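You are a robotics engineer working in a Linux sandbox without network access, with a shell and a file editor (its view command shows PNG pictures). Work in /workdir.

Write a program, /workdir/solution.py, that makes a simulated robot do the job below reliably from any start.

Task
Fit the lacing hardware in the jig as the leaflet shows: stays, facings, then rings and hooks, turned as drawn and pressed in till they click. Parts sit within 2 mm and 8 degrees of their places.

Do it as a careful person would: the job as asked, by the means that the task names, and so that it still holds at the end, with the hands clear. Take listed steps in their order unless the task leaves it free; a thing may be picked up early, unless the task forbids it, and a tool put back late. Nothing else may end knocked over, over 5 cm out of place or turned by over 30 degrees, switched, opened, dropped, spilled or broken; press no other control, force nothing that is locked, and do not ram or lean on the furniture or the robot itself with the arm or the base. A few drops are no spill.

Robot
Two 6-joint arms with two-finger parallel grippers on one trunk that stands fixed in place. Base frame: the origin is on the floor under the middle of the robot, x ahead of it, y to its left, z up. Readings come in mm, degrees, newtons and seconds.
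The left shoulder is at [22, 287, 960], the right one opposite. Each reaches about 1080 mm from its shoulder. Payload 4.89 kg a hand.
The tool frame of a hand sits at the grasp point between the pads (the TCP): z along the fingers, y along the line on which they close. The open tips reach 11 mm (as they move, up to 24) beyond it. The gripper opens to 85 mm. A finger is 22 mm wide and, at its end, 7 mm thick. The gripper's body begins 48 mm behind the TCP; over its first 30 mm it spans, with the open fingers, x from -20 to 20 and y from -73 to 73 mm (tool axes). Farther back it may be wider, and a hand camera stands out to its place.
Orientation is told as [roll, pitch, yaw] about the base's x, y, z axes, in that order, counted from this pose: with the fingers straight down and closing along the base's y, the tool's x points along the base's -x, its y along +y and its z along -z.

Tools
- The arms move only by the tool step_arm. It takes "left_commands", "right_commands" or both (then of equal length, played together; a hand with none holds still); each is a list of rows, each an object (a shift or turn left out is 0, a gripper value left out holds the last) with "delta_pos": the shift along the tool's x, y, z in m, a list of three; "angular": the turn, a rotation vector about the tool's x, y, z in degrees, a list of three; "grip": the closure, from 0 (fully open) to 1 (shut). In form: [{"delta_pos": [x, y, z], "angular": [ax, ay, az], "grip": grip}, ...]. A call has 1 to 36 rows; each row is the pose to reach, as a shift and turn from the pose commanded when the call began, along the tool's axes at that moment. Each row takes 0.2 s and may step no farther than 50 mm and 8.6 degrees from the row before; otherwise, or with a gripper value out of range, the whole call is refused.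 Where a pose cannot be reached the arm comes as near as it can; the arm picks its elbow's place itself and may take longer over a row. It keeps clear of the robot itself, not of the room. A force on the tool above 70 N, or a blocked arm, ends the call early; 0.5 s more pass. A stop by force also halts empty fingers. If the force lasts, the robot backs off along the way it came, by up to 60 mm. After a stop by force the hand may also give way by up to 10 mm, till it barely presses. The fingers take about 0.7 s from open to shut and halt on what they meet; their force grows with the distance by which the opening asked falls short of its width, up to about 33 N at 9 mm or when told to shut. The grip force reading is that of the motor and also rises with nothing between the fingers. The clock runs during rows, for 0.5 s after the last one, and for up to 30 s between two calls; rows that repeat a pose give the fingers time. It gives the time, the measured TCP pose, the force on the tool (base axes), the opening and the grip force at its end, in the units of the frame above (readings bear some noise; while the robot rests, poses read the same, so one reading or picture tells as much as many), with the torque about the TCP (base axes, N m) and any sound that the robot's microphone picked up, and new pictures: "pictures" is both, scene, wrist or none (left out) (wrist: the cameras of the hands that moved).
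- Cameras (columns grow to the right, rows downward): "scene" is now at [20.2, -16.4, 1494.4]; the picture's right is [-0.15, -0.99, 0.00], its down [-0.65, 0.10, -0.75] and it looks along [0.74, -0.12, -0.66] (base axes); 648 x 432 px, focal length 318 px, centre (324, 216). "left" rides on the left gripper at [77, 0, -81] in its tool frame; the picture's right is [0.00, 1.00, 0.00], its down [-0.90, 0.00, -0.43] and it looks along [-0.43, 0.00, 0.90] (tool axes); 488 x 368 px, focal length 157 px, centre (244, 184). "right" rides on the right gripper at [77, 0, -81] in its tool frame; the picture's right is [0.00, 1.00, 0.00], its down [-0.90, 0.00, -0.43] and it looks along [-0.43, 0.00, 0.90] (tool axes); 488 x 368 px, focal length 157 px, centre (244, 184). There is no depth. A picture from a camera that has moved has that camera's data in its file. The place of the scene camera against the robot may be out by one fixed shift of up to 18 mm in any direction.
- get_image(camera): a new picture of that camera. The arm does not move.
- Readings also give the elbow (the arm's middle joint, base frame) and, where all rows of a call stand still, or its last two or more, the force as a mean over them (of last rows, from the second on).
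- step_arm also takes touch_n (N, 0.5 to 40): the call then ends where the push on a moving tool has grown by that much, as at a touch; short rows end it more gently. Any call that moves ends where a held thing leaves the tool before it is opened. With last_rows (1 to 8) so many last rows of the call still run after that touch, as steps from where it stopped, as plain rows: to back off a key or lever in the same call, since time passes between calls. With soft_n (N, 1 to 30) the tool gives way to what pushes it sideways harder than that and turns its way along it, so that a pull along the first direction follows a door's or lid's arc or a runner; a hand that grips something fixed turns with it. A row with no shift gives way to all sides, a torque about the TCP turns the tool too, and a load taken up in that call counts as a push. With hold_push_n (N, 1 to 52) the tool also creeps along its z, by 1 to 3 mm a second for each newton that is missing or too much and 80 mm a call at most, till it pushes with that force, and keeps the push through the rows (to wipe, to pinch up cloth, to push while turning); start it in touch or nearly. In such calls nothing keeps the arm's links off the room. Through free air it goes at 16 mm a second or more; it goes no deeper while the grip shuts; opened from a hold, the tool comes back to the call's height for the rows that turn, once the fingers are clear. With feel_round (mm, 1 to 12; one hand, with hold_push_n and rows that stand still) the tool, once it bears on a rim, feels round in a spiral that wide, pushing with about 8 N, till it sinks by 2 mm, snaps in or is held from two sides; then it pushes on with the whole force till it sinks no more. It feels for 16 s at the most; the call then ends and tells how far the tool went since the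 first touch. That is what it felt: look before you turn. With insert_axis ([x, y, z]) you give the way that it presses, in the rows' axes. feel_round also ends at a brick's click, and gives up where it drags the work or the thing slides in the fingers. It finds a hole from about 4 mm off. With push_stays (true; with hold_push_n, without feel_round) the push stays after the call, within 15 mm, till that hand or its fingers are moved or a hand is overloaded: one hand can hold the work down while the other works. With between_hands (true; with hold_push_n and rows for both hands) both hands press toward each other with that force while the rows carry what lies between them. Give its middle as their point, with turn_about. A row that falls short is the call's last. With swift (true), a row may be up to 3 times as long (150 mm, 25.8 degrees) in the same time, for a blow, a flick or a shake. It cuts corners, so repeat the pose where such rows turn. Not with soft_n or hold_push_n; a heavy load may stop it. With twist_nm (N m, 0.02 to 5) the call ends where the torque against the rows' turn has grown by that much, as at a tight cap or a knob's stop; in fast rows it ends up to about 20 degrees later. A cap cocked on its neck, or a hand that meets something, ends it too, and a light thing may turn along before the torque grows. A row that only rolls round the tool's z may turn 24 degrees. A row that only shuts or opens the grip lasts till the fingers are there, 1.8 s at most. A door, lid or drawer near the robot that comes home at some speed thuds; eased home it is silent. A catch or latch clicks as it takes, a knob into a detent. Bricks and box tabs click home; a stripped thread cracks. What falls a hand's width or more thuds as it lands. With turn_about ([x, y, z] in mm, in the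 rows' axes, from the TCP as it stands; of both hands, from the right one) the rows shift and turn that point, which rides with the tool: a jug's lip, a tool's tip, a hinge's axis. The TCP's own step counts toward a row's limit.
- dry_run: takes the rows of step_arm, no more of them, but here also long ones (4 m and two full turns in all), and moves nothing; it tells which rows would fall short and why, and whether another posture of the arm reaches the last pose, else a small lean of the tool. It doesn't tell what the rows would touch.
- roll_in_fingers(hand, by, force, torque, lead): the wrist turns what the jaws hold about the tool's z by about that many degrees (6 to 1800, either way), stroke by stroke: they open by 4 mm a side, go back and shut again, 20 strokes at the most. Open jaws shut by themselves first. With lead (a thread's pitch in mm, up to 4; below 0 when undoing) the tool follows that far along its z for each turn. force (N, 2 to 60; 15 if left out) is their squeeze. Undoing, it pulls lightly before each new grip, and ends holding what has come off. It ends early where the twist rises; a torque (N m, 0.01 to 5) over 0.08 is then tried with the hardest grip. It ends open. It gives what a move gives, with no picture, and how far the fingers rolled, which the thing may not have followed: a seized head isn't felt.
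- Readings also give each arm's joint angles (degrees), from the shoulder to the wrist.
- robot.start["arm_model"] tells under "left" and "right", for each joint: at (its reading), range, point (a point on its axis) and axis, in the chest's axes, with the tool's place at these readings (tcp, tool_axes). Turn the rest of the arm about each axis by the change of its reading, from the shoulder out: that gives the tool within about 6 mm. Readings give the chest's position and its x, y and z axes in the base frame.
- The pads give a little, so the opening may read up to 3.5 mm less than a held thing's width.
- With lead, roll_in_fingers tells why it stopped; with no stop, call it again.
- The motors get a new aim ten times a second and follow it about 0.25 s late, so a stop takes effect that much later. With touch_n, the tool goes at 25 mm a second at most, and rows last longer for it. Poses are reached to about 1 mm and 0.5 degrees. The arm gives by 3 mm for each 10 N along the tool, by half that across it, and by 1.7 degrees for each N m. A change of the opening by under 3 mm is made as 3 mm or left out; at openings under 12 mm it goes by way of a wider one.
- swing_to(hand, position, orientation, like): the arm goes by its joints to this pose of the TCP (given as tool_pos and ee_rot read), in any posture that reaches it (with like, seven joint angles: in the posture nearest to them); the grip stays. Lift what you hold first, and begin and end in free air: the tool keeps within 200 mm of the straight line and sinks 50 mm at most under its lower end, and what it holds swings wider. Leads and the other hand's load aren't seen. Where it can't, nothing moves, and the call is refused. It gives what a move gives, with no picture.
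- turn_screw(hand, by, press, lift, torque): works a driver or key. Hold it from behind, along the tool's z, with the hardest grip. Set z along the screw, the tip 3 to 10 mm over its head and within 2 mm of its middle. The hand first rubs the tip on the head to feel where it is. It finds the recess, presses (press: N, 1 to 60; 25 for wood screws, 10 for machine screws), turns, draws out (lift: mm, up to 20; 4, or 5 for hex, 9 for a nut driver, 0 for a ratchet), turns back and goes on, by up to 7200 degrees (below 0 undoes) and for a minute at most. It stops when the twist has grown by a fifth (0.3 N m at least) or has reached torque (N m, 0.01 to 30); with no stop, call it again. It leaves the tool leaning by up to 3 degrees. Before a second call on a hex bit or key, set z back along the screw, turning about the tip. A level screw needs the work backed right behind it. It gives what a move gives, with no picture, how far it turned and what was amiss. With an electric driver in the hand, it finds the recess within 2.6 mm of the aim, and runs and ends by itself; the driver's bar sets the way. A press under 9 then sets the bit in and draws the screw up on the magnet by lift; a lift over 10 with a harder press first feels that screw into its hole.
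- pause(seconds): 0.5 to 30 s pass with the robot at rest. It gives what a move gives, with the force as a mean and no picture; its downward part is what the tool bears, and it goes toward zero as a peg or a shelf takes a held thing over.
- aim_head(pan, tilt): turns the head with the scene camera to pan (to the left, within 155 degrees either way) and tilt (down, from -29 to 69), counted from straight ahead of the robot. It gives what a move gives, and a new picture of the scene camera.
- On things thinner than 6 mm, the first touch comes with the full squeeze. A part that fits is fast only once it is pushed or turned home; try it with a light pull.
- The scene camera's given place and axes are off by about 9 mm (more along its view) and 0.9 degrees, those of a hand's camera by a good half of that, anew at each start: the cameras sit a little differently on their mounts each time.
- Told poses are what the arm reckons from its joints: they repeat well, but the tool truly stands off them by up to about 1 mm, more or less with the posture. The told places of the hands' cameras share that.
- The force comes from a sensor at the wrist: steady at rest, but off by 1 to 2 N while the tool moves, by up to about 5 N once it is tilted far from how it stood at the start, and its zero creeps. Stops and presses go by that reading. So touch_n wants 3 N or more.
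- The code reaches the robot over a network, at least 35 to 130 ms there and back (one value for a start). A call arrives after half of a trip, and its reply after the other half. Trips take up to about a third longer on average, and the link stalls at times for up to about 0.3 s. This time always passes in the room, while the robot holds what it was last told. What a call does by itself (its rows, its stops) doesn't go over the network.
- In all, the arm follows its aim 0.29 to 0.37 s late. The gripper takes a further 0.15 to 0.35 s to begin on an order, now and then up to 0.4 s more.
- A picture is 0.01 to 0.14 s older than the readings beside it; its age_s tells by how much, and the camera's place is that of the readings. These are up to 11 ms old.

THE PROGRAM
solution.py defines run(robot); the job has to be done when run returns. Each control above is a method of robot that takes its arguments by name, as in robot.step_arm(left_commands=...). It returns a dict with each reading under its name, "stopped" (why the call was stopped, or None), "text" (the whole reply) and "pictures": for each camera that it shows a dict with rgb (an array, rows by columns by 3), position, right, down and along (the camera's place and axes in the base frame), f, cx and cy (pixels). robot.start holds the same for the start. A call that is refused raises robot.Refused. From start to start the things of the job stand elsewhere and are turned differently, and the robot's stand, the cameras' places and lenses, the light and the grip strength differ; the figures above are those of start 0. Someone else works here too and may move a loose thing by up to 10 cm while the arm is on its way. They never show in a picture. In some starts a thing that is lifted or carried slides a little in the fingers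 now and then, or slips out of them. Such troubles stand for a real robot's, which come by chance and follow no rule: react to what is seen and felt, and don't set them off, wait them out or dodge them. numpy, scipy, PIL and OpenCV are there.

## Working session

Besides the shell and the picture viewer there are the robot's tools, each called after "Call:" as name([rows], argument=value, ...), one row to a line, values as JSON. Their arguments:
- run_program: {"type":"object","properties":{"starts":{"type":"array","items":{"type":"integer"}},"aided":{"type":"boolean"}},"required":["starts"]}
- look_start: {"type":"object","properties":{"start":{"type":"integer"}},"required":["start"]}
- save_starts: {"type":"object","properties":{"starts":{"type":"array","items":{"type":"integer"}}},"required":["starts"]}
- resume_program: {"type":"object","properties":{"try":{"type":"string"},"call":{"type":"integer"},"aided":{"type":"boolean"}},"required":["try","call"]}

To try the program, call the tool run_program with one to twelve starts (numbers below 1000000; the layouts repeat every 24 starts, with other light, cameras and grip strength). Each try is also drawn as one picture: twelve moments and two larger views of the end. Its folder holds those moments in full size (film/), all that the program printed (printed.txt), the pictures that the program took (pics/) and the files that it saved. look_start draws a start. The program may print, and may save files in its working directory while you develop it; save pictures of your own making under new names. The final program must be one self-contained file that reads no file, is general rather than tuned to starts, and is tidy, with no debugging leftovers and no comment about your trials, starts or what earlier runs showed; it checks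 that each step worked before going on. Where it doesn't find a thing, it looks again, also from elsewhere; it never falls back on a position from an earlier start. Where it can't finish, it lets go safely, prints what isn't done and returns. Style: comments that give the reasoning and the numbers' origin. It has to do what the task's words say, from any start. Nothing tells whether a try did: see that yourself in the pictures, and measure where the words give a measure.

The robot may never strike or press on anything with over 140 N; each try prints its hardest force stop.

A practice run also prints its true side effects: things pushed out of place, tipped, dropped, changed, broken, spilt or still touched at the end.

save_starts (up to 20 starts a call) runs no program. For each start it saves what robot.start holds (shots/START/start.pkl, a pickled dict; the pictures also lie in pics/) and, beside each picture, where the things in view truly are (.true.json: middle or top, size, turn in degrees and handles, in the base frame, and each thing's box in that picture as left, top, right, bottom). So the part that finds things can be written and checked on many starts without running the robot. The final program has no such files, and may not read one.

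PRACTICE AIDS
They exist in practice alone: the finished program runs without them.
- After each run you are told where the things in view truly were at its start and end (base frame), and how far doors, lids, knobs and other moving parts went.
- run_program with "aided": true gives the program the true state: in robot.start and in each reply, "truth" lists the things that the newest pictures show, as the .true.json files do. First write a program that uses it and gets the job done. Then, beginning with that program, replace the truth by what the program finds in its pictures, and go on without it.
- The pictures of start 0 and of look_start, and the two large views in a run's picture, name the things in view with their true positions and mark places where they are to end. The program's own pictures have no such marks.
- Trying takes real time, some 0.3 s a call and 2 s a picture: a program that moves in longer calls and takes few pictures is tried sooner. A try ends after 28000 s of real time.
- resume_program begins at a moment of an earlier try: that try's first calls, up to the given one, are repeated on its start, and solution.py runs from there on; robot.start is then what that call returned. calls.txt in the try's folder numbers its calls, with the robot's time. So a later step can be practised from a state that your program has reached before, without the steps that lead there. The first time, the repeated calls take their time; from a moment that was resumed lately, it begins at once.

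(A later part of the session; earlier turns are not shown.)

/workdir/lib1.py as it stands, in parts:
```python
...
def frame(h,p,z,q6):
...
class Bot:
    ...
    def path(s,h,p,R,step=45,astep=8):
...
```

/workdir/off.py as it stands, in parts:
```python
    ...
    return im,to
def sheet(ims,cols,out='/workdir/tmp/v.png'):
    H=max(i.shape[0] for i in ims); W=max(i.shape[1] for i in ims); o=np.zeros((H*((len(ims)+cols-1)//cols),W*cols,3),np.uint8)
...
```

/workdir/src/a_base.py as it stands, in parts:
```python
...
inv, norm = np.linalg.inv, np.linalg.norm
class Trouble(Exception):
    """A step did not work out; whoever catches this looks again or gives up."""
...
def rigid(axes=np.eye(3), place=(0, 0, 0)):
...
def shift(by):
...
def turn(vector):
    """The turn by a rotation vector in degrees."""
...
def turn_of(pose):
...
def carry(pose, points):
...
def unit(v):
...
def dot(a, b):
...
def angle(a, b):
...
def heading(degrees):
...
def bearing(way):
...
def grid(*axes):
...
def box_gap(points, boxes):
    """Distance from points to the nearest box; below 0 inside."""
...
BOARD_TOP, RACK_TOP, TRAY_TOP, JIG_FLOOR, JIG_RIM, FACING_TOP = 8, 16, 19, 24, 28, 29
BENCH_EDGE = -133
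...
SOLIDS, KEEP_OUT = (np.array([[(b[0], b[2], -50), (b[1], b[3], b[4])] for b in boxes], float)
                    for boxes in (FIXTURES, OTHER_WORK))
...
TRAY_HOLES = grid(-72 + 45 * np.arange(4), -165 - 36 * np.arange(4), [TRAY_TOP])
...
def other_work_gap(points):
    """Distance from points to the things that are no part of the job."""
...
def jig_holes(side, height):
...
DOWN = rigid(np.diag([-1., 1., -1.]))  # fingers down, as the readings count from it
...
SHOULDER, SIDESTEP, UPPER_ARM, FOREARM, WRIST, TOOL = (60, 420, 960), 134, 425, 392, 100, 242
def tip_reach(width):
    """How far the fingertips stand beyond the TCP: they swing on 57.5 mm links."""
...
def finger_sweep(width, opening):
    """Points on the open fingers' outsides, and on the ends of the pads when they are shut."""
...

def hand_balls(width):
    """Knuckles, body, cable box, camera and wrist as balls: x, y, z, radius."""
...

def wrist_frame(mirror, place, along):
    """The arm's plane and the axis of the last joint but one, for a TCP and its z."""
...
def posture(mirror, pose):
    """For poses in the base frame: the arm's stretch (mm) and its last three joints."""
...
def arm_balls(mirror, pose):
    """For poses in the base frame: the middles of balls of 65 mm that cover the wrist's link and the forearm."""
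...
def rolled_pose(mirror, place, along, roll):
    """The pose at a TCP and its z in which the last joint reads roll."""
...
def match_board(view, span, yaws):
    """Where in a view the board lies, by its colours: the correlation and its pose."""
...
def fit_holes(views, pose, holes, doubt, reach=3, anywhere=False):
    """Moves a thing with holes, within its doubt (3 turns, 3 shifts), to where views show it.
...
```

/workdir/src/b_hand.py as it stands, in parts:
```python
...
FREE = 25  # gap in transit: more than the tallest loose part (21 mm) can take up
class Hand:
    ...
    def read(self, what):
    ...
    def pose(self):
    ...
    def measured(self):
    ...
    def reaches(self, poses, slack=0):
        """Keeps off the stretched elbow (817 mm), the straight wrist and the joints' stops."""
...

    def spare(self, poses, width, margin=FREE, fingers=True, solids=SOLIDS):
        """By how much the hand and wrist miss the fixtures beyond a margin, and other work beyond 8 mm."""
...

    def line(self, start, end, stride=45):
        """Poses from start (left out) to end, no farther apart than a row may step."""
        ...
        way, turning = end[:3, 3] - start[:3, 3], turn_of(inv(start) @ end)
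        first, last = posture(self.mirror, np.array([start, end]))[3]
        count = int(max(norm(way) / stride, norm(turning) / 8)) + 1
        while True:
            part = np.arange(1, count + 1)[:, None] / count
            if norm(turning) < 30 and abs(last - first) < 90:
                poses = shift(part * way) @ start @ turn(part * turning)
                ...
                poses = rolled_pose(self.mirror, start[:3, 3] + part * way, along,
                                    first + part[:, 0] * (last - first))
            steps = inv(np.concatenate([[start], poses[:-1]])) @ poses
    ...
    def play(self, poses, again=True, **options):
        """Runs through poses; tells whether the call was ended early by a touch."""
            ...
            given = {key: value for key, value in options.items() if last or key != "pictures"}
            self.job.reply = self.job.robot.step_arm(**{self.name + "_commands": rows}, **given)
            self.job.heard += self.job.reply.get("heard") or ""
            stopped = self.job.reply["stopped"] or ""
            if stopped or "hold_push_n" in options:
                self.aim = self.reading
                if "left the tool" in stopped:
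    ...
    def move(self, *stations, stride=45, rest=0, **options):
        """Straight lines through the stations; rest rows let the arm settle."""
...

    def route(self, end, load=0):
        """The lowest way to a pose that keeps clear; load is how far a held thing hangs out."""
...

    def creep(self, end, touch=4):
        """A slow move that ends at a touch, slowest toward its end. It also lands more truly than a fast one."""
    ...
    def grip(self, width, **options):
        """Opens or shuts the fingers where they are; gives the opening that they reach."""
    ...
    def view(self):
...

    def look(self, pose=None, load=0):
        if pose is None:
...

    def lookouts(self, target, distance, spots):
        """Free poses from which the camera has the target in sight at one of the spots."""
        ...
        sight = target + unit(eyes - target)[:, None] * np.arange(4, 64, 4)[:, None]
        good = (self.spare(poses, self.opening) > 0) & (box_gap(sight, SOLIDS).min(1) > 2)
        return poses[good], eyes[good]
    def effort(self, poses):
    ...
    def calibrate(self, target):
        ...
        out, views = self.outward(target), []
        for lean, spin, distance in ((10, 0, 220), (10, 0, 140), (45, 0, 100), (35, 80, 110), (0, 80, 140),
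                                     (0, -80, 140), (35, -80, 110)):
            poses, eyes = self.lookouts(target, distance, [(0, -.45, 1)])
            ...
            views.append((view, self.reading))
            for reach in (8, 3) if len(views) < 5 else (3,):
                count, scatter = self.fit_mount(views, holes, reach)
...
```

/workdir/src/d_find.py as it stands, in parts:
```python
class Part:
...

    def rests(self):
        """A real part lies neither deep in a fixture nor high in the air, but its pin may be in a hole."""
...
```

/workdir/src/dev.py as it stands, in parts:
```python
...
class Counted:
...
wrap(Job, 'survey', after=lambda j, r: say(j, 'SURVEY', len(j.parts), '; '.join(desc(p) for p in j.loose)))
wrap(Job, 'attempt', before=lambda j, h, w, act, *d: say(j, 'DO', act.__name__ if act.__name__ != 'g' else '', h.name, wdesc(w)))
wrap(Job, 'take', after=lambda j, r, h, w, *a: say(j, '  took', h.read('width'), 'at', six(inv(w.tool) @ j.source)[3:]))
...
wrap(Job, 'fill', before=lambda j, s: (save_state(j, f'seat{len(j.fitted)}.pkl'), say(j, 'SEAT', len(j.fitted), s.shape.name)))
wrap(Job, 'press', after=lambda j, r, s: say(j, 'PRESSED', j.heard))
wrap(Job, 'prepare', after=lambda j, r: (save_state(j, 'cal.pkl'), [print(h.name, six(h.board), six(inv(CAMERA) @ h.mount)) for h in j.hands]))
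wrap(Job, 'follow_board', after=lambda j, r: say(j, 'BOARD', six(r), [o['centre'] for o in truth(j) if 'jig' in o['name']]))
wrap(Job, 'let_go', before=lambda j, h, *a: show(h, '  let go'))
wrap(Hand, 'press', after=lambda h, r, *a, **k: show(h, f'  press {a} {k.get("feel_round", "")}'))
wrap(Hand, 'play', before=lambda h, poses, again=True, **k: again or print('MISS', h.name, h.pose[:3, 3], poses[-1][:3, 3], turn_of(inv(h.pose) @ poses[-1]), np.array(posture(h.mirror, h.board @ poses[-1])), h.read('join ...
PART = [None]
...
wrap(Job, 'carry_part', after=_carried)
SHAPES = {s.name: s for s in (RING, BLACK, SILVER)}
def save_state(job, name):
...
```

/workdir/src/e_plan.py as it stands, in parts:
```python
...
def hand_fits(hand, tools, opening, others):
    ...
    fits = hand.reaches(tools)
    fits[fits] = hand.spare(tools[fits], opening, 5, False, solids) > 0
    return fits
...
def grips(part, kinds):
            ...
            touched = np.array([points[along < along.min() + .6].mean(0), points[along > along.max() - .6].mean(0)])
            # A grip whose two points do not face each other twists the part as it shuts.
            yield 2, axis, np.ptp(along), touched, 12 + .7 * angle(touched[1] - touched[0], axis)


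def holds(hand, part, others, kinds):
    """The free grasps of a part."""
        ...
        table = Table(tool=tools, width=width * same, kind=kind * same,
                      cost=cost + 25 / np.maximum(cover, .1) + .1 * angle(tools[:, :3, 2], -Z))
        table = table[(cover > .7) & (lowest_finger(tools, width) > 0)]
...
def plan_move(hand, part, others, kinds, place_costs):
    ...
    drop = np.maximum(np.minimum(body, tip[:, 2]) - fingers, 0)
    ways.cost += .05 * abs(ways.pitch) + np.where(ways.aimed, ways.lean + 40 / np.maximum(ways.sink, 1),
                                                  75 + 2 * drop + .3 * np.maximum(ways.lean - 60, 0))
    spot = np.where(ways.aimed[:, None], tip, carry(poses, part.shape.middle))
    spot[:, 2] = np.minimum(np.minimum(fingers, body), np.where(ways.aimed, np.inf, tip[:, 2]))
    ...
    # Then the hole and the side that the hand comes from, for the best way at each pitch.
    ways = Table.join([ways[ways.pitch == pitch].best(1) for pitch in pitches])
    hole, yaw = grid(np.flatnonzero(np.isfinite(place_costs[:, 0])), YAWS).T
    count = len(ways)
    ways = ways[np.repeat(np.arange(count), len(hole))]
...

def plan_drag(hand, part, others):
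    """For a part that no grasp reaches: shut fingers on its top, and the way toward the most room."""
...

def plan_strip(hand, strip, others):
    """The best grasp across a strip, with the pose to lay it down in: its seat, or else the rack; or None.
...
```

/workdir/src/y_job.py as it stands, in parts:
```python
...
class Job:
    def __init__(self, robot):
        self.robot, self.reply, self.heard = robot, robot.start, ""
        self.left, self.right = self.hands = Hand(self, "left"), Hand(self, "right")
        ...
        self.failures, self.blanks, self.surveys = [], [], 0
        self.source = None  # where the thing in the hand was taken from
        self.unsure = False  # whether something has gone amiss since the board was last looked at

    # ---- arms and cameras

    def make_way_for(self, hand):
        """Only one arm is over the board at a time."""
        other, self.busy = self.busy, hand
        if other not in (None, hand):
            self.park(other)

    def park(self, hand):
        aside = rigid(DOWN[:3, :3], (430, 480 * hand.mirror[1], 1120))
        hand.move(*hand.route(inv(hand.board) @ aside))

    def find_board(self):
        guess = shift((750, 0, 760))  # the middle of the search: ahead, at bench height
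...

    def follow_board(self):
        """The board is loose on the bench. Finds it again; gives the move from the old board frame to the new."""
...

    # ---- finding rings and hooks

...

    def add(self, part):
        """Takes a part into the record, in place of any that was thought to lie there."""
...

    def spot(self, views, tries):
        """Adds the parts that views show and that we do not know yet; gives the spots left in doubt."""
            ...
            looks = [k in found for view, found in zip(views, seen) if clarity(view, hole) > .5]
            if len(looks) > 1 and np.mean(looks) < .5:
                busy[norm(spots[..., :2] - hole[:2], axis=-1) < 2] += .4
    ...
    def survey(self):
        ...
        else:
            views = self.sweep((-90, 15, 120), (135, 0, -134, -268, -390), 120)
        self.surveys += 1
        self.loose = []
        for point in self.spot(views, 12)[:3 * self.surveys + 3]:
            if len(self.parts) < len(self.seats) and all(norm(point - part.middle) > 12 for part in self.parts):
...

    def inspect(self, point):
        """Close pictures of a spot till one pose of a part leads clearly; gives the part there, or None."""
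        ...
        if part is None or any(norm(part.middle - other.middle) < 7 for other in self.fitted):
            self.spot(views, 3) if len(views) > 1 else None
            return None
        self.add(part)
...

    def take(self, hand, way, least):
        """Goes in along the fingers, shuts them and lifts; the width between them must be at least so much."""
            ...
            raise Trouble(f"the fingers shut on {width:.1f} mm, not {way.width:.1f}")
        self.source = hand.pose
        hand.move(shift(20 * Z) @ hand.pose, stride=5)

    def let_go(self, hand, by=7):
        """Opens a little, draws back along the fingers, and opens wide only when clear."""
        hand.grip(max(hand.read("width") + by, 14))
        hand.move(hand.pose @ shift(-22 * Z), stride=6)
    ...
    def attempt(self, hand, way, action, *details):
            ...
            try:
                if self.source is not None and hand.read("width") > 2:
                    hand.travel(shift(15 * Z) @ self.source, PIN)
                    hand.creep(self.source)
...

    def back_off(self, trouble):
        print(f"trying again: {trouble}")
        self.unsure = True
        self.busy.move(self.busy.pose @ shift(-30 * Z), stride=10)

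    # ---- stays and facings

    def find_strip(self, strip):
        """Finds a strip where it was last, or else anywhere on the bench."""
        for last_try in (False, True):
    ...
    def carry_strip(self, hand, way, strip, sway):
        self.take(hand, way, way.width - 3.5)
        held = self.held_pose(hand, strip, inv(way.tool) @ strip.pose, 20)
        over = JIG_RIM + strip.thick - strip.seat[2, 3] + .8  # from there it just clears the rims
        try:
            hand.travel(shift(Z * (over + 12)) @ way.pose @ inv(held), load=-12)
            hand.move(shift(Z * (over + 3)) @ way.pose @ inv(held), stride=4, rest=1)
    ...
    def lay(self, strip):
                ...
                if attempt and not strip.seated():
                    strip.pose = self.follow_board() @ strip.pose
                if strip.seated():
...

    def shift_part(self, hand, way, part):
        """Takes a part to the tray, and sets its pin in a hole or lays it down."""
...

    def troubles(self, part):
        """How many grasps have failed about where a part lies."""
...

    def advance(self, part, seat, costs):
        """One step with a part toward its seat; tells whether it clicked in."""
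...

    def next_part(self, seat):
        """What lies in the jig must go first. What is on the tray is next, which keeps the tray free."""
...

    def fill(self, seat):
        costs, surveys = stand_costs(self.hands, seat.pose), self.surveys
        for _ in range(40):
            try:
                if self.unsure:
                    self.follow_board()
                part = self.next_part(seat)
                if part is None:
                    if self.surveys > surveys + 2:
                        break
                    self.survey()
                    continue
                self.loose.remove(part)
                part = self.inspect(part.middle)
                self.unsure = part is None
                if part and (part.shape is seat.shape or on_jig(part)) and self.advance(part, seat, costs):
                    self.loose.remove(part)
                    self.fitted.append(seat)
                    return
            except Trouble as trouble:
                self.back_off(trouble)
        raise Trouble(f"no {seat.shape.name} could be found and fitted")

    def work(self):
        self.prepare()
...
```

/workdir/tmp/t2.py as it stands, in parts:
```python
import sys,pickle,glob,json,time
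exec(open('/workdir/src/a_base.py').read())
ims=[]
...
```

```bash
cd /workdir; cp -r src tmp/src_backup3; cat > tmp/e1.py <<'EOF'
import sys; sys.path.insert(0,'/workdir/tmp')
from ed import *
between('src/b_hand.py','    def route(self','    def creep(','''    def lifted(self, stations, load, stride):
        """The way through some stations with each pose lifted just enough to keep clear, or None."""
        poses = [self.pose]
        for station in stations:
            poses += self.line(poses[-1], station, stride)
        poses = np.array(poses)
        rows = np.arange(len(poses))
        slope = 10 * np.maximum(abs(rows - rows[:, None]) - 1, 0)  # rise a row early: the arm cuts corners
        for step in range(9):
            lack = -self.spare(poses, self.opening, FREE + load)
            if lack.max() < 2:
                reached = self.reaches(poses, 12)
                return poses if reached[min(reached.argmax(), 3):].all() else None
            lift = np.where(lack > 0, lack + 3 * step ** 2, 0)  # to get over a wall takes more than the lack
            poses = shift(Z * (lift - slope).max(1)[:, None]) @ poses
        return None

    def route(self, end, load=0):
        """Stations on a clear way to a pose; load is how far a held thing hangs out.

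        Where the straight way fails, or would swing a load high, the hand rolls with its fingers pointing
        down: far out they must lean outward, or the hand must come nearer to the shoulder.
        """
        ends = self.board @ np.array([self.pose, end])
        out = unit((ends[:, :3, 3] - SHOULDER * self.mirror) * (1, 1, 0))
        roll, offers = posture(self.mirror, ends)[3], []
        for lean, back in ((None, 0), (0, 0), (.5, 0), (1, 0), (.5, 120), (0, 250)):
            via = [] if lean is None else inv(self.board) @ rolled_pose(
                self.mirror, ends[:, :3, 3] - back * out, unit(lean * out - Z), roll)
            poses = self.lifted([*via, end], load, 20 if load else 35)
            if poses is not None:
                offers.append((poses[:, 2, 3].max() + len(poses) + back, [*poses, end]))
            if offers and (not load or poses is not None and poses[:, 2, 3].max() < ends[:, 2, 3].max() - self.board[2, 3] + 30):
                break
        if not offers:
            raise Trouble(f"the {self.name} arm finds no clear way")
        return min(offers, key=first)[1]

    def travel(self, end, load=0, **options):
        self.job.make_way_for(self)
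        self.move(*self.route(end, load), **options)

''')
sub('src/b_hand.py','''        first, last = posture(self.mirror, np.array([start, end]))[3]
''','''        roll, last_roll = posture(self.mirror, np.array([start, end]))[3]
''')
sub('src/b_hand.py','abs(last - first) < 90','abs(last_roll - roll) < 90')
sub('src/b_hand.py','first + part[:, 0] * (last - first))','roll + part[:, 0] * (last_roll - roll))')
sub('src/b_hand.py','''        for lean, spin, distance in ((10, 0, 220), (10, 0, 140), (45, 0, 100), (35, 80, 110), (0, 80, 140),
                                     (0, -80, 140), (35, -80, 110)):''','''        # The turn grows by steps, so that each picture's holes are near where the ones before it put them.
        for lean, spin, distance in ((10, 0, 220), (10, 0, 140), (45, 0, 100), (20, 45, 130), (35, 80, 110),
                                     (0, 80, 140), (0, -80, 140), (35, -80, 110)):''')
sub('src/b_hand.py','for reach in (8, 3) if len(views) < 5 else (3,):','for reach in (8, 3):')
EOF
python3 tmp/e1.py; cat tmp/ed.py; cat > tmp/r1.py <<'EOF'
import sys; sys.path.insert(0,'tmp')
from a4 import *
B={0:(732,-120),1:(832,30),2:(682,80),3:(682,-70),8:(832,80),9:(832,-120)}
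rng=np.random.default_rng(1)
def at(h,p): h.aim=h.board@p
bad=n=0
for run in ('018_start0','018_start3','018_start1'):
  for b in rng.choice(list(B),2,replace=False):
    job=fake(run,'seat0.pkl')
    for h in job.hands: h.board=shift((*B[b],760)); h.opening=50
    costs=stand_costs(job.hands,job.seats[3].pose)
    for part in job.loose:
        c,h,w=job.best_move(part,costs)
        if w is None: print(run,b,'NO PLAN',part.shape.name,part.middle); continue
        park=inv(h.board)@rigid(DOWN[:3,:3],(430,480*h.mirror[1],1120))
        P,E=h.lookouts(part.middle,65,grid((-.8,0,.8),(-.6,-.25),[1])); P2,_=h.lookouts(w.pose[:3,3],65,grid((-.8,0,.8),(-.6,-.25),[1]))
        look=P[rng.integers(len(P))]; look2=P2[rng.integers(len(P2))]
        end=shift(Z*(max(w.sink,0)+16))@w.goal
        legs=[(park,look,0,50),(look,shift(10*Z)@w.tool@shift(-20*Z),0,w.opening),(shift(20*Z)@w.tool,end,PIN,0),(w.goal@shift(-22*Z),look2,0,50),(w.goal@shift(-22*Z),park,0,50),(look2,look,0,50)]
        out=[]
        for a,e,load,op in legs:
            at(h,a); h.opening=op; t=time.time(); n+=1
            try:
                r=np.array(h.route(e,load)); out.append(f'{len(r)}/{r[:,2,3].max():.0f}')
            except Trouble: out.append('FAIL'); bad+=1
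        h.opening=50
        print(b,h.name[0],part.shape.name[:3],part.middle.round(),f't{angle(part.pose[:3,2],Z):.0f} c{c:.0f} k{w.kind:.0f} pick{angle(w.tool[:3,2],-Z):.0f} p{w.pitch} l{w.lean:.0f}',*out)
print(bad,n)
EOF
PYTHONPATH=$PYTHONPATH:. python3 tmp/r1.py > tmp/r1.out; grep -c . tmp/r1.out; grep 'FAIL\|NO PLAN' tmp/r1.out; tail -34 tmp/r1.out
```

```text
def sub(p,a,b):
    p='/workdir/src/'+p; s=open(p).read(); assert s.count(a)==1,(p,s.count(a),a); open(p,'w').write(s.replace(a,b))
def between(p,a,z,b):
    p='/workdir/src/'+p; s=open(p).read(); assert s.count(a)==1,(p,s.count(a),a); i=s.index(a); j=s.index(z,i+1) if z else len(s); open(p,'w').write(s[:i]+b+s[j:])
17
2 r rin [ -21. -201.   18.] t0 c23 k1 pick0 p0 l0 1/113 1/74 3/79 2/82 1/360 1/113
2 r rin [-98. -44.   8.] t6 c38 k1 pick9 p5 l1 1/-4 3/76 3/105 3/82 1/360 3/116
2 r rin [ 112. -153.    5.] t61 c100 k2 pick30 p-80 l21 1/83 2/71 3/128 2/79 2/360 1/83
2 r rin [102. -51.   8.] t6 c29 k1 pick1 p5 l1 1/68 3/78 3/103 1/94 1/360 2/83
2 r bla [  70. -301.   15.] t101 c114 k2 pick0 p0 l101 1/51 3/66 3/83 1/85 1/360 1/51
2 r sil [96. 26. 15.] t105 c115 k2 pick0 p0 l105 1/92 2/78 3/103 3/77 1/360 1/92
2 r rin [  32. -305.    8.] t7 c46 k1 pick4 p5 l1 1/56 3/71 3/84 1/78 1/360 1/56
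2 r rin [-111. -324.    5.] t61 c34 k0 pick2 p60 l1 1/-4 3/76 3/96 3/81 2/360 3/116
2 r bla [ -44. -135.   15.] t101 c119 k2 pick0 p55 l76 1/60 3/90 3/88 2/105 2/360 2/90
2 r rin [ -36. -335.    9.] t178 c104 k1 pick60 p55 l66 1/77 2/57 3/92 3/85 2/360 1/77
2 r sil [ 142. -164.    9.] t115 c96 k1 pick45 p-5 l65 1/81 2/66 3/96 1/86 1/360 1/81
2 r rin [ 109. -274.    6.] t12 c58 k2 pick15 p-5 l8 1/55 3/70 3/82 1/80 1/360 1/55
2 r sil [-100.   64.   14.] t115 c69 k0 pick17 p-80 l20 1/95 2/77 3/103 2/82 2/360 1/95
2 r sil [-107. -202.    5.] t52 c74 k0 pick15 p-10 l27 1/25 3/75 3/79 1/89 1/360 2/75
2 r sil [-106. -245.    7.] t115 c107 k2 pick0 p60 l62 1/65 3/70 3/95 2/86 2/360 2/80
3 r rin [ -21. -201.   18.] t0 c23 k1 pick0 p0 l0 1/83 1/74 3/79 1/78 1/360 1/83
3 r rin [-98. -44.   8.] t6 c38 k1 pick9 p5 l1 1/67 3/80 3/105 3/82 1/360 1/67Traceback (most recent call last):
  File "/workdir/tmp/e1.py", line 3, in <module>
    between('src/b_hand.py','    def route(self','    def creep(','''    def lifted(self, stations, load, stride):
    ~~~~~~~^^^^^^^^^^^^^^^^^^^^^^^^^^^^^^^^^^^^^^^^^^^^^^^^^^^^^^^^^^^^^^^^^^^^^^^^^^^^^^^^^^^^^^^^^^^^^^^^^^^^^^^
            """The way through some stations with each pose lifted just enough to keep clear, or None."""
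            ^^^^^^^^^^^^^^^^^^^^^^^^^^^^^^^^^^^^^^^^^^^^^^^^^^^^^^^^^^^^^^^^^^^^^^^^^^^^^^^^^^^^^^^^^^^^^
    ...<39 lines>...
    
    
    ''')
    ^^^^
  File "/workdir/tmp/ed.py", line 4, in between
    p='/workdir/src/'+p; s=open(p).read(); assert s.count(a)==1,(p,s.count(a),a); i=s.index(a); j=s.index(z,i+1) if z else len(s); open(p,'w').write(s[:i]+b+s[j:])
                           ~~~~^^^
FileNotFoundError: [Errno 2] No such file or directory: '/workdir/src/src/b_hand.py'
Traceback (most recent call last):
  File "/workdir/tmp/r1.py", line 17, in <module>
    look=P[rng.integers(len(P))]; look2=P2[rng.integers(len(P2))]
           ~~~~~~~~~~~~^^^^^^^^
  File "numpy/random/_generator.pyx", line 677, in numpy.random._generator.Generator.integers
  File "numpy/random/_bounded_integers.pyx", line 1334, in numpy.random._bounded_integers._rand_int64
ValueError: high <= 0
```

```bash
cd /workdir; sed -i "s#'src/b_hand.py'#'b_hand.py'#g" tmp/e1.py; python3 - <<'EOF'
s=open('/workdir/tmp/e1.py').read()
a=s.index("            if offers and (not load or"); b=s.index("\n",a)
s=s[:a]+"            if offers and not load:"+s[b:]
open('/workdir/tmp/e1.py','w').write(s)
s=open('/workdir/tmp/r1.py').read()
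s=s.replace("        look=P[","        if not len(P) or not len(P2): print(b,'NO LOOK FAIL',h.name,part.middle,len(P),w.pose[:3,3],len(P2)); continue\n        look=P[")
open('/workdir/tmp/r1.py','w').write(s)
EOF
python3 tmp/e1.py; PYTHONPATH=$PYTHONPATH:. python3 tmp/r1.py > tmp/r1.out; grep -c . tmp/r1.out; grep 'FAIL\|NO PLAN' tmp/r1.out; echo; head -15 tmp/r1.out; tail -1 tmp/r1.out
```

```text
95
3 NO LOOK FAIL left [ 112.47 -152.62    5.37] 0 [ -68.67 -236.18   21.04] 56
1 NO LOOK FAIL left [ 115.   -129.11    7.42] 0 [ -26.81 -201.39   27.15] 61

2 r rin [ -21. -201.   18.] t0 c23 k1 pick0 p0 l0 18/360 27/113 5/80 27/82 27/360 4/113
2 r rin [-98. -44.   8.] t6 c38 k1 pick9 p5 l1 26/360 20/78 14/89 14/76 19/360 32/82
2 r rin [ 112. -153.    5.] t61 c100 k2 pick30 p-80 l21 19/360 16/83 23/98 17/79 30/360 26/83
2 r rin [102. -51.   8.] t6 c29 k1 pick1 p5 l1 23/360 7/72 10/92 19/94 18/360 21/94
2 r bla [  70. -301.   15.] t101 c114 k2 pick0 p0 l101 17/360 5/68 7/80 8/85 17/360 7/85
2 r sil [96. 26. 15.] t105 c115 k2 pick0 p0 l105 22/360 15/92 16/88 7/71 17/360 10/92
2 r rin [  32. -305.    8.] t7 c46 k1 pick4 p5 l1 18/360 5/68 8/81 19/78 18/360 20/78
2 r rin [-111. -324.    5.] t61 c34 k0 pick2 p60 l1 22/360 23/67 13/81 18/74 19/360 24/84
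2 r bla [ -44. -135.   15.] t101 c119 k2 pick0 p55 l76 27/360 34/83 24/90 26/105 18/360 39/105
2 r rin [ -36. -335.    9.] t178 c104 k1 pick60 p55 l66 14/360 13/77 24/82 20/84 17/360 13/84
2 r sil [ 142. -164.    9.] t115 c96 k1 pick45 p-5 l65 21/360 29/81 9/82 19/86 23/360 16/86
2 r rin [ 109. -274.    6.] t12 c58 k2 pick15 p-5 l8 18/360 12/69 8/82 17/80 17/360 8/80
2 r sil [-100.   64.   14.] t115 c69 k0 pick17 p-80 l20 23/360 15/95 23/98 9/82 29/360 12/95
2 r sil [-107. -202.    5.] t52 c74 k0 pick15 p-10 l27 23/360 24/73 9/81 8/89 17/360 20/89
2 r sil [-106. -245.    7.] t115 c107 k2 pick0 p60 l62 17/360 13/69 13/81 30/86 17/360 20/86
0 552
```

```bash
cd /workdir; cat > tmp/e2.py <<'EOF'
import sys; sys.path.insert(0,'/workdir/tmp')
from ed import *
# ---- hand
between('b_hand.py','    def spare(self','    def line(','''    def spare(self, poses, balls, margin=FREE, solids=SOLIDS):
        """By how much some balls on the tool, and the arm, miss solids beyond a margin and other work beyond 8 mm."""
        arm = carry(inv(self.board), arm_balls(self.mirror, self.board @ poses))
        centres = np.concatenate([carry(poses, balls[:, :3]), arm], -2)
        gaps = np.minimum(box_gap(centres, solids) - margin, other_work_gap(centres) - 8)
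        return (gaps - np.r_[balls[:, 3], [65] * arm.shape[-2]]).min(-1)

''')
between('b_hand.py','    def lifted(self','    def creep(','''    def lifted(self, stations, load):
        """The way through some stations with each pose lifted just enough to keep clear, or None."""
        balls, margin, solids, stride = hand_balls(self.opening, True), FREE, SOLIDS, 35
        if load is not None:  # what may slip is carried slowly, and only just over the parts that we know
            balls = np.vstack([balls, np.c_[load, np.ones(len(load))]])
            margin, solids, stride = 9, [*self.job.solids, *(part.box for part in self.job.parts)], 15
        poses = [self.pose]
        for station in stations:
            poses += self.line(poses[-1], station, stride)
        poses, rows = np.array(poses), np.arange(len(poses))
        slope = 8 * np.maximum(abs(rows - rows[:, None]) - 1, 0)  # rise a row early: the arm cuts corners
        for step in range(9):
            lack = -self.spare(poses, balls, margin, solids)
            if lack.max() < 1:
                reached = self.reaches(poses, 12)
                return poses if reached[min(reached.argmax(), 3):].all() else None
            lift = np.where(lack > 0, lack + 2 * step ** 2, 0)  # to get over a wall takes more than the lack
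            poses = shift(Z * (lift - slope).max(1)[:, None]) @ poses
        return None

    def travel(self, end, load=None, **options):
        """Goes to a pose by a clear way; load is some points of a held thing, in the tool frame.

        Where the straight way fails, or would swing a load high, the hand rolls with its fingers pointing
        down. Far out they must lean outward for that, or the hand must come nearer to the shoulder.
        """
        self.job.make_way_for(self)
        ends = self.board @ np.array([self.pose, end])
        out = unit((ends[:, :3, 3] - SHOULDER * self.mirror) * (1, 1, 0))
        roll, ways = posture(self.mirror, ends)[3], []
        for lean, back in ((None, 0), (0, 0), (.5, 0), (1, 0), (.5, 120), (0, 250)):
            via = [] if lean is None else inv(self.board) @ rolled_pose(
                self.mirror, ends[:, :3, 3] - back * out, unit(lean * out - Z), roll)
            poses = self.lifted([*via, end], load)
            if poses is not None:
                ways.append((poses[:, 2, 3].max() + len(poses) / 2 + back, poses))
            if ways and load is None:
                break
        if not ways:
            raise Trouble(f"the {self.name} arm finds no clear way")
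        poses = min(ways, key=first)[1]
        self.move(poses[0], *poses, end, **options)

''')
between('b_hand.py','    def look(self, pose','    def lookouts(','''    def look(self, pose=None):
        if pose is None:
            self.play([self.pose], pictures="wrist")
        else:
            self.travel(pose, rest=2, pictures="wrist")
        return self.view()

''')
sub('b_hand.py','self.spare(poses, self.opening) > 0','self.spare(poses, hand_balls(self.opening, True)) > 0')
sub('b_hand.py','''            self.job.reply = self.job.robot.step_arm(**{self.name + "_commands": rows}, **given)
''','''            try:
                self.job.reply = self.job.robot.step_arm(**{self.name + "_commands": rows}, **given)
            except self.job.robot.Refused as refusal:
                raise Trouble(f"the {self.name} arm refused a move: {refusal}") from None
''')
between('a_base.py','def hand_balls(','def wrist_frame(','''def hand_balls(width, pads=False):
    """Knuckles, body, cable box, camera, wrist and, if asked, the pads as balls: x, y, z, radius."""
    end = tip_reach(width)
    balls = [(0, s * y, z, r) for s in (-1, 1) for y, z, r in ((width / 2 + 14, end - 52, 17), (48, -55, 24))]
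    balls += [(0, 0, -75, 36), (0, 0, -110, 42), (0, 0, -160, 46), (0, 0, -205, 52), (0, 0, -TOOL, 62),
              (-42, 0, -95, 28), (82, 0, -92, 30)]
    if pads:
        balls += [(x, s * (width / 2 + 4), end - z, 6) for x in (-7, 7) for s in (-1, 1) for z in (5, 20)]
    return np.array(balls)


''')
# ---- plans
sub('e_plan.py','hand.spare(tools[fits], opening, 5, False, solids) > 0','hand.spare(tools[fits], hand_balls(opening), 5, solids) > 0')
sub('e_plan.py','''            # A grip whose two points do not face each other twists the part as it shuts.
            yield 2, axis, np.ptp(along), touched, 12 + .7 * angle(touched[1] - touched[0], axis)''',
'''            # A grip whose two points do not face each other twists the part as it shuts.
            # So does one that meets a point too near the ground to get hold of.
            low = np.maximum(surface(touched) + 2.2 - touched[:, 2], 0)
            cost = 12 + .7 * angle(touched[1] - touched[0], axis) + 8 * low.sum()
            yield 2, axis, np.ptp(along), touched + low[:, None] * Z, cost''')
sub('e_plan.py','''                      cost=cost + 25 / np.maximum(cover, .1) + .1 * angle(tools[:, :3, 2], -Z))''',
'''                      cost=cost + hand.job.whim() + 25 / np.maximum(cover, .1) + .1 * angle(tools[:, :3, 2], -Z))''')
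sub('e_plan.py','''    ways.cost += .05 * abs(ways.pitch) + np.where(ways.aimed, ways.lean + 40 / np.maximum(ways.sink, 1),
                                                  75 + 2 * drop + .3 * np.maximum(ways.lean - 60, 0))
''','''    # A part that is let go with its pin above the level by more than 7 degrees falls on its back.
    laying = 75 + 2 * drop + .3 * np.maximum(ways.lean - 60, 0) + 1.2 * np.maximum(ways.lean - 97, 0)
    ways.cost += .05 * abs(ways.pitch) + np.where(ways.aimed, ways.lean + 40 / np.maximum(ways.sink, 1), laying)
''')
sub('e_plan.py','''    ways = Table.join([ways[ways.pitch == pitch].best(1) for pitch in pitches])
''','''    ways = Table.join([ways[ways.pitch == pitch].best(1) for pitch in pitches])
    ways.cost += hand.job.whim(len(ways))
''')
between('e_plan.py','def plan_drag(','def plan_strip(','''def plan_push(hand, part, others):
    """For a part that no grasp gets: the stroke of the shut fingers that shoves it to the most room, or None."""
    points, tips = part.points, finger_sweep(0, 0)
    walls = [box for box in hand.job.solids if box[1, 2] > points[:, 2].min() + 2] + [other.box for other in others]
    compass, spin, lean, side = grid(YAWS, np.arange(0, 360, 90), (0, 20, 40), np.arange(0, 360, 90)).T
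    ways = heading(compass)
    tools = turn(lean[:, None] * heading(side)) @ turn((compass + spin)[:, None] * Z) @ DOWN @ shift(-Z * tip_reach(0))
    ends = carry(tools, tips[tips[:, 2] > tip_reach(0) - 6])
    behind = dot(ends, ways[:, None]).max(1) - (ways @ (points - part.middle).T).min(1) + 2
    tools = shift(part.middle - behind[:, None] * ways) @ tools
    passed = np.hstack([carry(shift(far * ways) @ tools, tips) for far in (0, 9, 18)])
    rise = (surface(passed) - passed[..., 2]).max(1) + .7
    tools = shift(rise[:, None] * Z) @ tools
    overlap = points[:, 2].max() - passed[..., 2].min(1) - rise
    moved = points[::6] + np.array([6, 16])[:, None, None, None] * ways[:, None]
    room = np.minimum(box_gap(moved, walls), moved[..., 0] - BENCH_EDGE - 12).min(-1).clip(None, 10).sum(0)
    ways = Table(tool=tools, goal=shift(18 * ways) @ tools,
                 cost=lean / 3 + 60 / np.maximum(overlap, .1) - 3 * room + hand.job.whim(len(tools)))[overlap > 2]
    ways = ways[hand_fits(hand, ways.tool, 0, others) & hand_fits(hand, ways.goal, 0, others)]
    if len(ways):
        ways = ways[(finger_gap(ways.tool, 0, 0, hand.job.solids, others + [part]) > .3)
                    & (finger_gap(ways.goal, 0, 0, hand.job.solids, hand.job.fitted) > .3)]
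    for failed in hand.job.failures:
        ways.cost += 25 * (norm(ways.tool[:, :3, 3] - failed[:3, 3], axis=1) < 8)
    return ways.best()[0] if len(ways) else None


''')
sub('c_parts.py','''    def rests(self):''','''    def askew(self):
        """If the part is stuck aslant in a hole of the tray: the same part, upright."""
        apart = norm(TRAY_HOLES - carry(self.pose, -4 * Z), axis=1)
        if apart.min() < 3.5 and 10 < angle(self.pose[:3, 2], Z) < 35:
            return Part(self.shape, shift(TRAY_HOLES[apart.argmin()]) @ turn(Z * bearing(self.pose[:3, 0])))
        return None

    def rests(self):''')
EOF
python3 tmp/e2.py; python3 - <<'EOF'
s=open('/workdir/src/y_job.py').read()
def between(a,z,b):
    global s
    assert s.count(a)==1,a; i=s.index(a); j=s.index(z,i+1) if z else len(s); s=s[:i]+b+s[j:]
def sub(a,b):
    global s
    assert s.count(a)==1,a; s=s.replace(a,b)
sub('''        self.unsure = False  # whether something has gone amiss since the board was last looked at
''','''        self.unsure = False  # whether something has gone amiss since the board was last looked at
        self.steps, self.chance = 0, np.random.default_rng(0)  # steps spent on the present seat

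    def whim(self, count=None):
        """Random costs. They grow with the steps that a seat takes, so that no vain plan is repeated for ever."""
        return self.chance.random(count) * min(6 * max(self.steps - 4, 0), 60)
''')
between('    def make_way_for(','    def find_board(','''    def make_way_for(self, hand):
        """Only one arm is over the board at a time."""
        if self.busy not in (None, hand):
            self.park(self.busy)
        self.busy = hand

    def park(self, hand):
        hand.travel(inv(hand.board) @ rigid(DOWN[:3, :3], (430, 480 * hand.mirror[1], 1120)))
        self.busy = None

''')
between('    def follow_board(','    # ---- finding rings','''    def look_round(self):
        """After a mishap: follows the board, which is loose on the bench, and looks for stray parts on and near it.

        Gives the move from the old board frame to the new.
        """
        tops = [max([JIG_FLOOR] + [strip.seat[2, 3] for strip in self.laid if strip.side == side]) for side in (-1, 1)]
        holes = np.vstack([TRAY_HOLES, jig_holes(-1, tops[0]), jig_holes(1, tops[1])])
        doubt = np.array([.001, .001, 3, 10, 10, .001])
        views = self.sweep((-50, 50), (40, -90, -220), 125)
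        move, count = fit_holes(views, rigid(), holes, doubt, 8)
        if count < 16:
            move = match_board(self.look_down((0, -100, 30), 250), 120, range(-15, 16, 3))[1]
            move, count = fit_holes(views, move, holes, doubt, 8)
        if count < 12 or norm(carry(move, holes) - holes, axis=1).max() < .8:  # less is the arms' own error
            move = rigid()
        for hand in self.hands:
            hand.board = hand.board @ move
        for thing in views + [part for part in self.loose if surface(part.middle) < BOARD_TOP]:
            thing.pose = inv(move) @ thing.pose
        self.spot(views, 10)
        self.unsure = False
        return inv(move)

''')
sub("if len(looks) > 1 and np.mean(looks) < .5:","if looks and np.mean(looks) < .5:")
sub('''            views = self.sweep((-90, 15, 120), (135, 0, -134, -268, -390), 120)''','''            views = self.sweep((-95, -20, 55, 125), (135, 0, -134, -268, -390), 120)''')
sub("self.spot(views, 12)[:3 * self.surveys + 3]","self.spot(views, 25)[:3 * self.surveys + 3]")
sub('''            self.spot(views, 3) if len(views) > 1 else None
''','''            self.spot(views, 4)
''')
sub('''        hand.move(shift(20 * Z) @ hand.pose, stride=5)

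    def let_go''','''        hand.move(shift(13 * Z) @ hand.pose, stride=5)

    def let_go''')
sub('''                    hand.travel(shift(15 * Z) @ self.source, PIN)''','''                    hand.travel(shift(12 * Z) @ self.source, self.load)''')
sub('''        self.source = None  # where the thing in the hand was taken from
''','''        self.source = self.load = None  # where the held thing was taken from, and its points in the tool frame
''')
sub('''    def take(self, hand, way, least):''','''    def take(self, hand, way, thing, least):''')
sub('''        self.source = hand.pose
''','''        self.source, self.load = hand.pose, carry(inv(way.tool), thing.points[::8])
''')
between('    def back_off(','    # ---- stays and facings','''    def back_off(self, trouble):
        print(f"trying again: {trouble}")
        self.unsure = True
        if self.busy:
            with contextlib.suppress(Trouble):
                self.busy.move(shift(15 * Z) @ self.busy.pose @ shift(-20 * Z), stride=10)
            self.busy.opening = WIDE

''')
sub("self.take(hand, way, way.width - 3.5)\n        held","self.take(hand, way, strip, way.width - 3.5)\n        held")
sub("@ inv(held), load=-12)","@ inv(held), self.load)")
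sub("strip.pose = self.follow_board() @ strip.pose","strip.pose = self.look_round() @ strip.pose")
between('    def shift_part(','    def troubles(','''    def carry_part(self, hand, way, part, least, over):
        """Takes a part and brings it to a height over its goal. Meanwhile it is off the record."""
        self.take(hand, way, part, least)
        self.loose.remove(part)
        hand.travel(shift(Z * over) @ way.goal, self.load, rest=2)

    def shift_part(self, hand, way, part):
        """Takes a part to the tray, and sets its pin in a hole or lays it down. Any hold is good enough for that."""
        self.carry_part(hand, way, part, 3, max(way.sink, 0) + 9)
        hand.creep(way.goal, touch=3)
        self.add(Part(part.shape, way.pose))
        self.let_go(hand)

    def fit_part(self, hand, way, part, seat):
        self.carry_part(hand, way, part, way.width - 3.5, PIN + 7)
        self.heard = ""
        hand.creep(shift(Z) @ way.goal)
        # The click takes about 15 N. Should the pin bear on the leather, the hand first feels for the hole.
        if hand.measured[2, 3] < way.goal[2, 3] + 3:
            hand.press(22, rows=4)
        if "snap" not in self.heard:
            hand.press(26, feel_round=4)
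        if "snap" in self.heard:
            self.fitted.append(seat)
        elif hand.measured[2, 3] > way.goal[2, 3] + 4:
            raise Trouble("the pin did not find its hole")
        else:
            self.add(Part(part.shape, seat.pose))
        self.let_go(hand, 5)

    def press(self, part, force):
        """Presses a part that stands in a hole with the shut fingertips: a ring on its dome, a hook on its tongue."""
        top = (0, -4.5, 4.7) if part.shape is RING else (0, 0, part.shape.high[2])
        spin, pitch = grid((0, 180), (0, -10, 10, -20, 20)).T
        tools = part.pose @ shift(top) @ turn(spin[:, None] * Z) @ turn(pitch[:, None] * Y) @ DOWN
        tools = tools @ shift(-Z * tip_reach(0) + 8 * np.sign(pitch)[:, None] * X)  # on the lower corner
        _, hand, tool = min(((abs(lean) + 99 * ~hand.reaches(tool) + hand.effort(tool) / 9, hand, tool)
                             for hand in self.hands for lean, tool in zip(pitch, tools)), key=first)
        self.failures.append(shift(part.middle - 23 * Z))
        hand.travel(shift(Z * 20) @ tool)
        hand.grip(0)
        hand.creep(shift(-Z * 2) @ tool)
        hand.press(force, rows=8)
        hand.move(shift(Z * 25) @ tool, stride=5)
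        hand.opening = WIDE

    def push(self, hand, way):
        hand.travel(shift(Z * 25) @ way.tool)
        hand.grip(0)
        hand.creep(way.tool, touch=3)
        hand.creep(shift(way.goal[:3, 3] - way.tool[:3, 3]) @ hand.pose, touch=8)
        hand.move(shift(Z * 25) @ hand.pose, stride=5)
        hand.opening = WIDE

''')
between('    def advance(','    def next_part(','''    def improve(self, part, costs):
        """One step to get a part standing in the tray."""
        if part.askew() and self.troubles(part) % 2 == 0:
            return self.press(part.askew(), 5)
        cost, hand, way = self.best_move(part, costs)
        if cost > 150:  # it is hemmed in: a neighbour may be easier to take away
            for other in [other for other in self.loose if 0 < norm(other.middle - part.middle) < 38]:
                other = self.revisit(other)
                offer = self.best_move(other, costs) if other else [np.inf]
                if offer[0] < cost:
                    (cost, hand, way), part = offer, other
                    break
        if way is not None and self.troubles(part) % 4 < 3:
            return self.attempt(hand, way, self.shift_part, part)
        _, hand, way = self.choose(plan_push, part)
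        self.failures.append(shift(part.middle - 23 * Z))
        if way is not None:
            self.attempt(hand, way, self.push)
            self.failures.append(way.tool)

    def advance(self, part, seat, costs):
        """One step with a part toward a seat for its kind."""
        seated = part.hole(seat.pose[None, :3, 3]) is not None
        if seated and norm(turn_of(inv(seat.pose) @ part.pose)) < 6:
            self.heard = ""
            self.press(seat, 30)
            if "snap" in self.heard:
                self.loose.remove(part)
                self.fitted.append(seat)
            return
        if seated or part.hole() is not None:
            _, hand, way = self.choose(plan_fitting, part, seat.pose)
            if way is not None and way.lean < costs.min() + 12 + self.whim():
                return self.attempt(hand, way, self.fit_part, part, seat)
        self.improve(part, costs)

''')
sub('''    def inspect(self, point):''','''    def revisit(self, part):
        """Looks closely at a known part before it is handled; it may have rolled or been moved."""
        self.loose = [other for other in self.loose if other is not part]
        count = len(self.loose)
        part = self.inspect(part.middle)
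        self.unsure |= len(self.loose) == count
        return part

    def inspect(self, point):''')
between('    def fill(self','    def work(','''    def fill(self, seat):
        costs, surveys = stand_costs(self.hands, seat.pose), self.surveys
        for self.steps in range(60):
            try:
                if self.unsure:
                    self.look_round()
                part = self.next_part(seat)
                if part is None and self.surveys > surveys + 2:
                    break
                if part is None:
                    self.survey()
                elif (part := self.revisit(part)) and part.shape is seat.shape:
                    self.advance(part, seat, costs)
                elif part and on_jig(part):
                    self.improve(part, costs)
            except Trouble as trouble:
                self.back_off(trouble)
            if seat in self.fitted:
                return
        raise Trouble(f"no {seat.shape.name} could be found and fitted")

''')
open('/workdir/src/y_job.py','w').write(s)
EOF
sed -i '1s/.*/import contextlib\nimport itertools/' src/a_base.py; head -5 src/a_base.py
```

```text
import contextlib
import itertools

import cv2
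import numpy as npTraceback (most recent call last):
  File "/workdir/tmp/e2.py", line 132, in <module>
    sub('c_parts.py','''    def rests(self):''','''    def askew(self):
    ~~~^^^^^^^^^^^^^^^^^^^^^^^^^^^^^^^^^^^^^^^^^^^^^^^^^^^^^^^^^^^^^^^^
            """If the part is stuck aslant in a hole of the tray: the same part, upright."""
            ^^^^^^^^^^^^^^^^^^^^^^^^^^^^^^^^^^^^^^^^^^^^^^^^^^^^^^^^^^^^^^^^^^^^^^^^^^^^^^^^
    ...<4 lines>...
    
    
        def rests(self):''')
        ^^^^^^^^^^^^^^^^^^^^
  File "/workdir/tmp/ed.py", line 2, in sub
    p='/workdir/src/'+p; s=open(p).read(); assert s.count(a)==1,(p,s.count(a),a); open(p,'w').write(s.replace(a,b))
                                                  ^^^^^^^^^^^^^
AssertionError: ('/workdir/src/c_parts.py', 0, '    def rests(self):')
```

```bash
cd /workdir; cat > tmp/e3.py <<'EOF'
import sys; sys.path.insert(0,'/workdir/tmp')
from ed import *
sub('d_find.py' if 'def rests' in open('/workdir/src/d_find.py').read() else 'c_parts.py','''    def rests(self):''','''    def askew(self):
        """If the part is stuck aslant in a hole of the tray: the same part, upright."""
        apart = norm(TRAY_HOLES - carry(self.pose, -4 * Z), axis=1)
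        if apart.min() < 3.5 and 10 < angle(self.pose[:3, 2], Z) < 35:
            return Part(self.shape, shift(TRAY_HOLES[apart.argmin()]) @ turn(Z * bearing(self.pose[:3, 0])))
        return None

    def rests(self):''')
J='y_job.py'
between(J,'    def add(self','    def spot(','''    def forget(self, part):
        self.loose = [other for other in self.loose if norm(other.middle - part.middle) > 7]

    def add(self, part):
        """Takes a part into the record, in place of any that was thought to lie there."""
        self.forget(part)
        self.loose.append(part)

''')
sub(J,'''        self.loose = [other for other in self.loose if other is not part]
        count''','''        self.forget(part)
        count''')
sub(J,'''        self.loose.remove(part)
        hand.travel''','''        self.forget(part)
        hand.travel''')
sub(J,'''        self.heard = ""
        hand.creep(shift(Z) @ way.goal)''','''        hand.creep(shift(Z) @ way.goal)''')
sub(J,'''        if "snap" not in self.heard:
            hand.press(26, feel_round=4)
        if "snap" in self.heard:
            self.fitted.append(seat)
        elif hand.measured[2, 3] > way.goal[2, 3] + 4:
            raise Trouble("the pin did not find its hole")
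        else:
            self.add(Part(part.shape, seat.pose))
        self.let_go(hand, 5)''','''        if not self.clicked:
            hand.press(26, feel_round=4)
        if not self.clicked and hand.measured[2, 3] > way.goal[2, 3] + 4:
            raise Trouble("the pin did not find its hole")
        self.add(Part(part.shape, seat.pose))
        self.let_go(hand, 5)''')
sub(J,'''            self.heard = ""
            self.press(seat, 30)
            if "snap" in self.heard:
                self.loose.remove(part)
                self.fitted.append(seat)
            return
''','''            self.press(seat, 30)
            self.clicked |= self.troubles(seat) > 2  # pressed thrice with twice the click's force, it is home
            return
''')
sub(J,'''        costs, surveys = stand_costs(self.hands, seat.pose), self.surveys
''','''        costs, surveys, self.clicked = stand_costs(self.hands, seat.pose), self.surveys, False
''')
sub(J,'''            if seat in self.fitted:
                return
''','''            if self.clicked:
                self.forget(seat)
                self.fitted.append(seat)
                return
''')
sub(J,'robot, robot.start, ""','robot, robot.start, False')
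sub(J,'self.robot, self.reply, self.heard =','self.robot, self.reply, self.clicked =')
sub(J,'''                if self.source is not None and hand.read("width") > 2:''','''                if self.source is not None and hand.read("width") > 2 and not self.clicked:''')
sub(J,'''        hand.grip(max(hand.read("width") + by, 14))''','''        self.source = None
        hand.grip(max(hand.read("width") + by, 14))''')
sub(J,'''        self.source = None
        try:
            action''','''        try:
            action''')
sub('b_hand.py','''self.job.heard += self.job.reply.get("heard") or ""''','''self.job.clicked |= "snap" in (self.job.reply.get("heard") or "")''')
D='dev.py'
sub(D,"wrap(Job, 'press', after=lambda j, r, s: say(j, 'PRESSED', j.heard))","wrap(Job, 'press', after=lambda j, r, s, f: say(j, 'PRESSED', f, j.clicked))")
sub(D,"wrap(Job, 'follow_board', after=lambda j, r: say(j, 'BOARD', six(r), [o['centre'] for o in truth(j) if 'jig' in o['name']]))","wrap(Job, 'look_round', after=lambda j, r: say(j, 'ROUND', six(r), len(j.parts), desc(j.loose[-1]) if j.loose else ''))")
between(D,"wrap(Hand, 'play'","SHAPES =",'''wrap(Hand, 'play', before=lambda h, poses, again=True, **k: again or h.job.clicked or print('MISS', h.name, h.pose[:3, 3], poses[-1][:3, 3], turn_of(inv(h.pose) @ poses[-1]), np.array(posture(h.mirror, h.board @ poses[-1])), h.read('joint angles')))
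def _carried(j, r, h, way, part, least, over):
    p = Part(part.shape, h.measured @ inv(way.tool) @ part.pose)
    say(j, '  hover', desc(p), true_at(j, p.middle, 20))
wrap(Job, 'carry_part', after=_carried)
''')
sub(D,"act.__name__ if act.__name__ != 'g' else ''","act.__name__ if act.__name__ != 'g' else 'fit'")
EOF
python3 tmp/e3.py; cat > exp1.py <<'EOF'
wrap(Job, 'fit_part', after=lambda j, r, h, w, p, seat: say(j, '  FIT', j.clicked, seat.middle, true_at(j, seat.middle)))
def run(robot):
    job = Job(Counted(robot))
    def work():
        job.work()
        job.sweep([0], (50, -50), 130)
        job.park(job.busy)
    guarded(job, work)
EOF
./mk.sh exp1.py; python3 -m pyflakes solution.py 2>&1 | head; sed -i 's/h.route(e,load)/rt(h,e,load)/; s/end,PIN,0)/end,carry(inv(w.tool),part.points[::8]),0)/; s/shift(20\*Z)@w.tool,end/shift(13*Z)@w.tool,end/; s/max(w.sink,0)+16/max(w.sink,0)+9/' tmp/r1.py; python3 - <<'EOF'
s=open('/workdir/tmp/r1.py').read()
s=s.replace("def at(h,p)","def rt(h,e,load):\n    R=[]; h.move=lambda *a,**k: R.extend(a); h.job.busy=h; h.travel(e,None if np.ndim(load)==0 else load); return R\ndef at(h,p)")
s=s.replace("    for h in job.hands: h.board","    job.steps=0; job.chance=rng\n    for h in job.hands: h.board")
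s=s.replace("        if w is None:","        t=time.time(); pc,_,pw=job.choose(plan_push,part); print('   push',round(pc),pw and (pw.goal[:3,3]-pw.tool[:3,3]).round(),pw and angle(pw.tool[:3,2],-Z).round(),round(time.time()-t,1))\n        if w is None:")
open('/workdir/tmp/r1.py','w').write(s)
EOF
time PYTHONPATH=$PYTHONPATH:. python3 tmp/r1.py > tmp/r1.out; grep 'FAIL\|NO PLAN' tmp/r1.out; echo; head -32 tmp/r1.out; tail -1 tmp/r1.out
```

```text
python3.13: No module named pyflakes
Traceback (most recent call last):
  File "/workdir/tmp/r1.py", line 17, in <module>
    t=time.time(); pc,_,pw=job.choose(plan_push,part); print('   push',round(pc),pw and (pw.goal[:3,3]-pw.tool[:3,3]).round(),pw and angle(pw.tool[:3,2],-Z).round(),round(time.time()-t,1))
                                                                                 ^^^^^^^^^^^^^^^^^^^^^^^^^^^^^^^^^^^^^^^^^^^^
  File "/workdir/src/e_plan.py", line 21, in __len__
    return len(self.cost)
TypeError: object of type 'numpy.float64' has no len()

real	0m2.032s
user	0m2.250s
sys	0m0.148s
```

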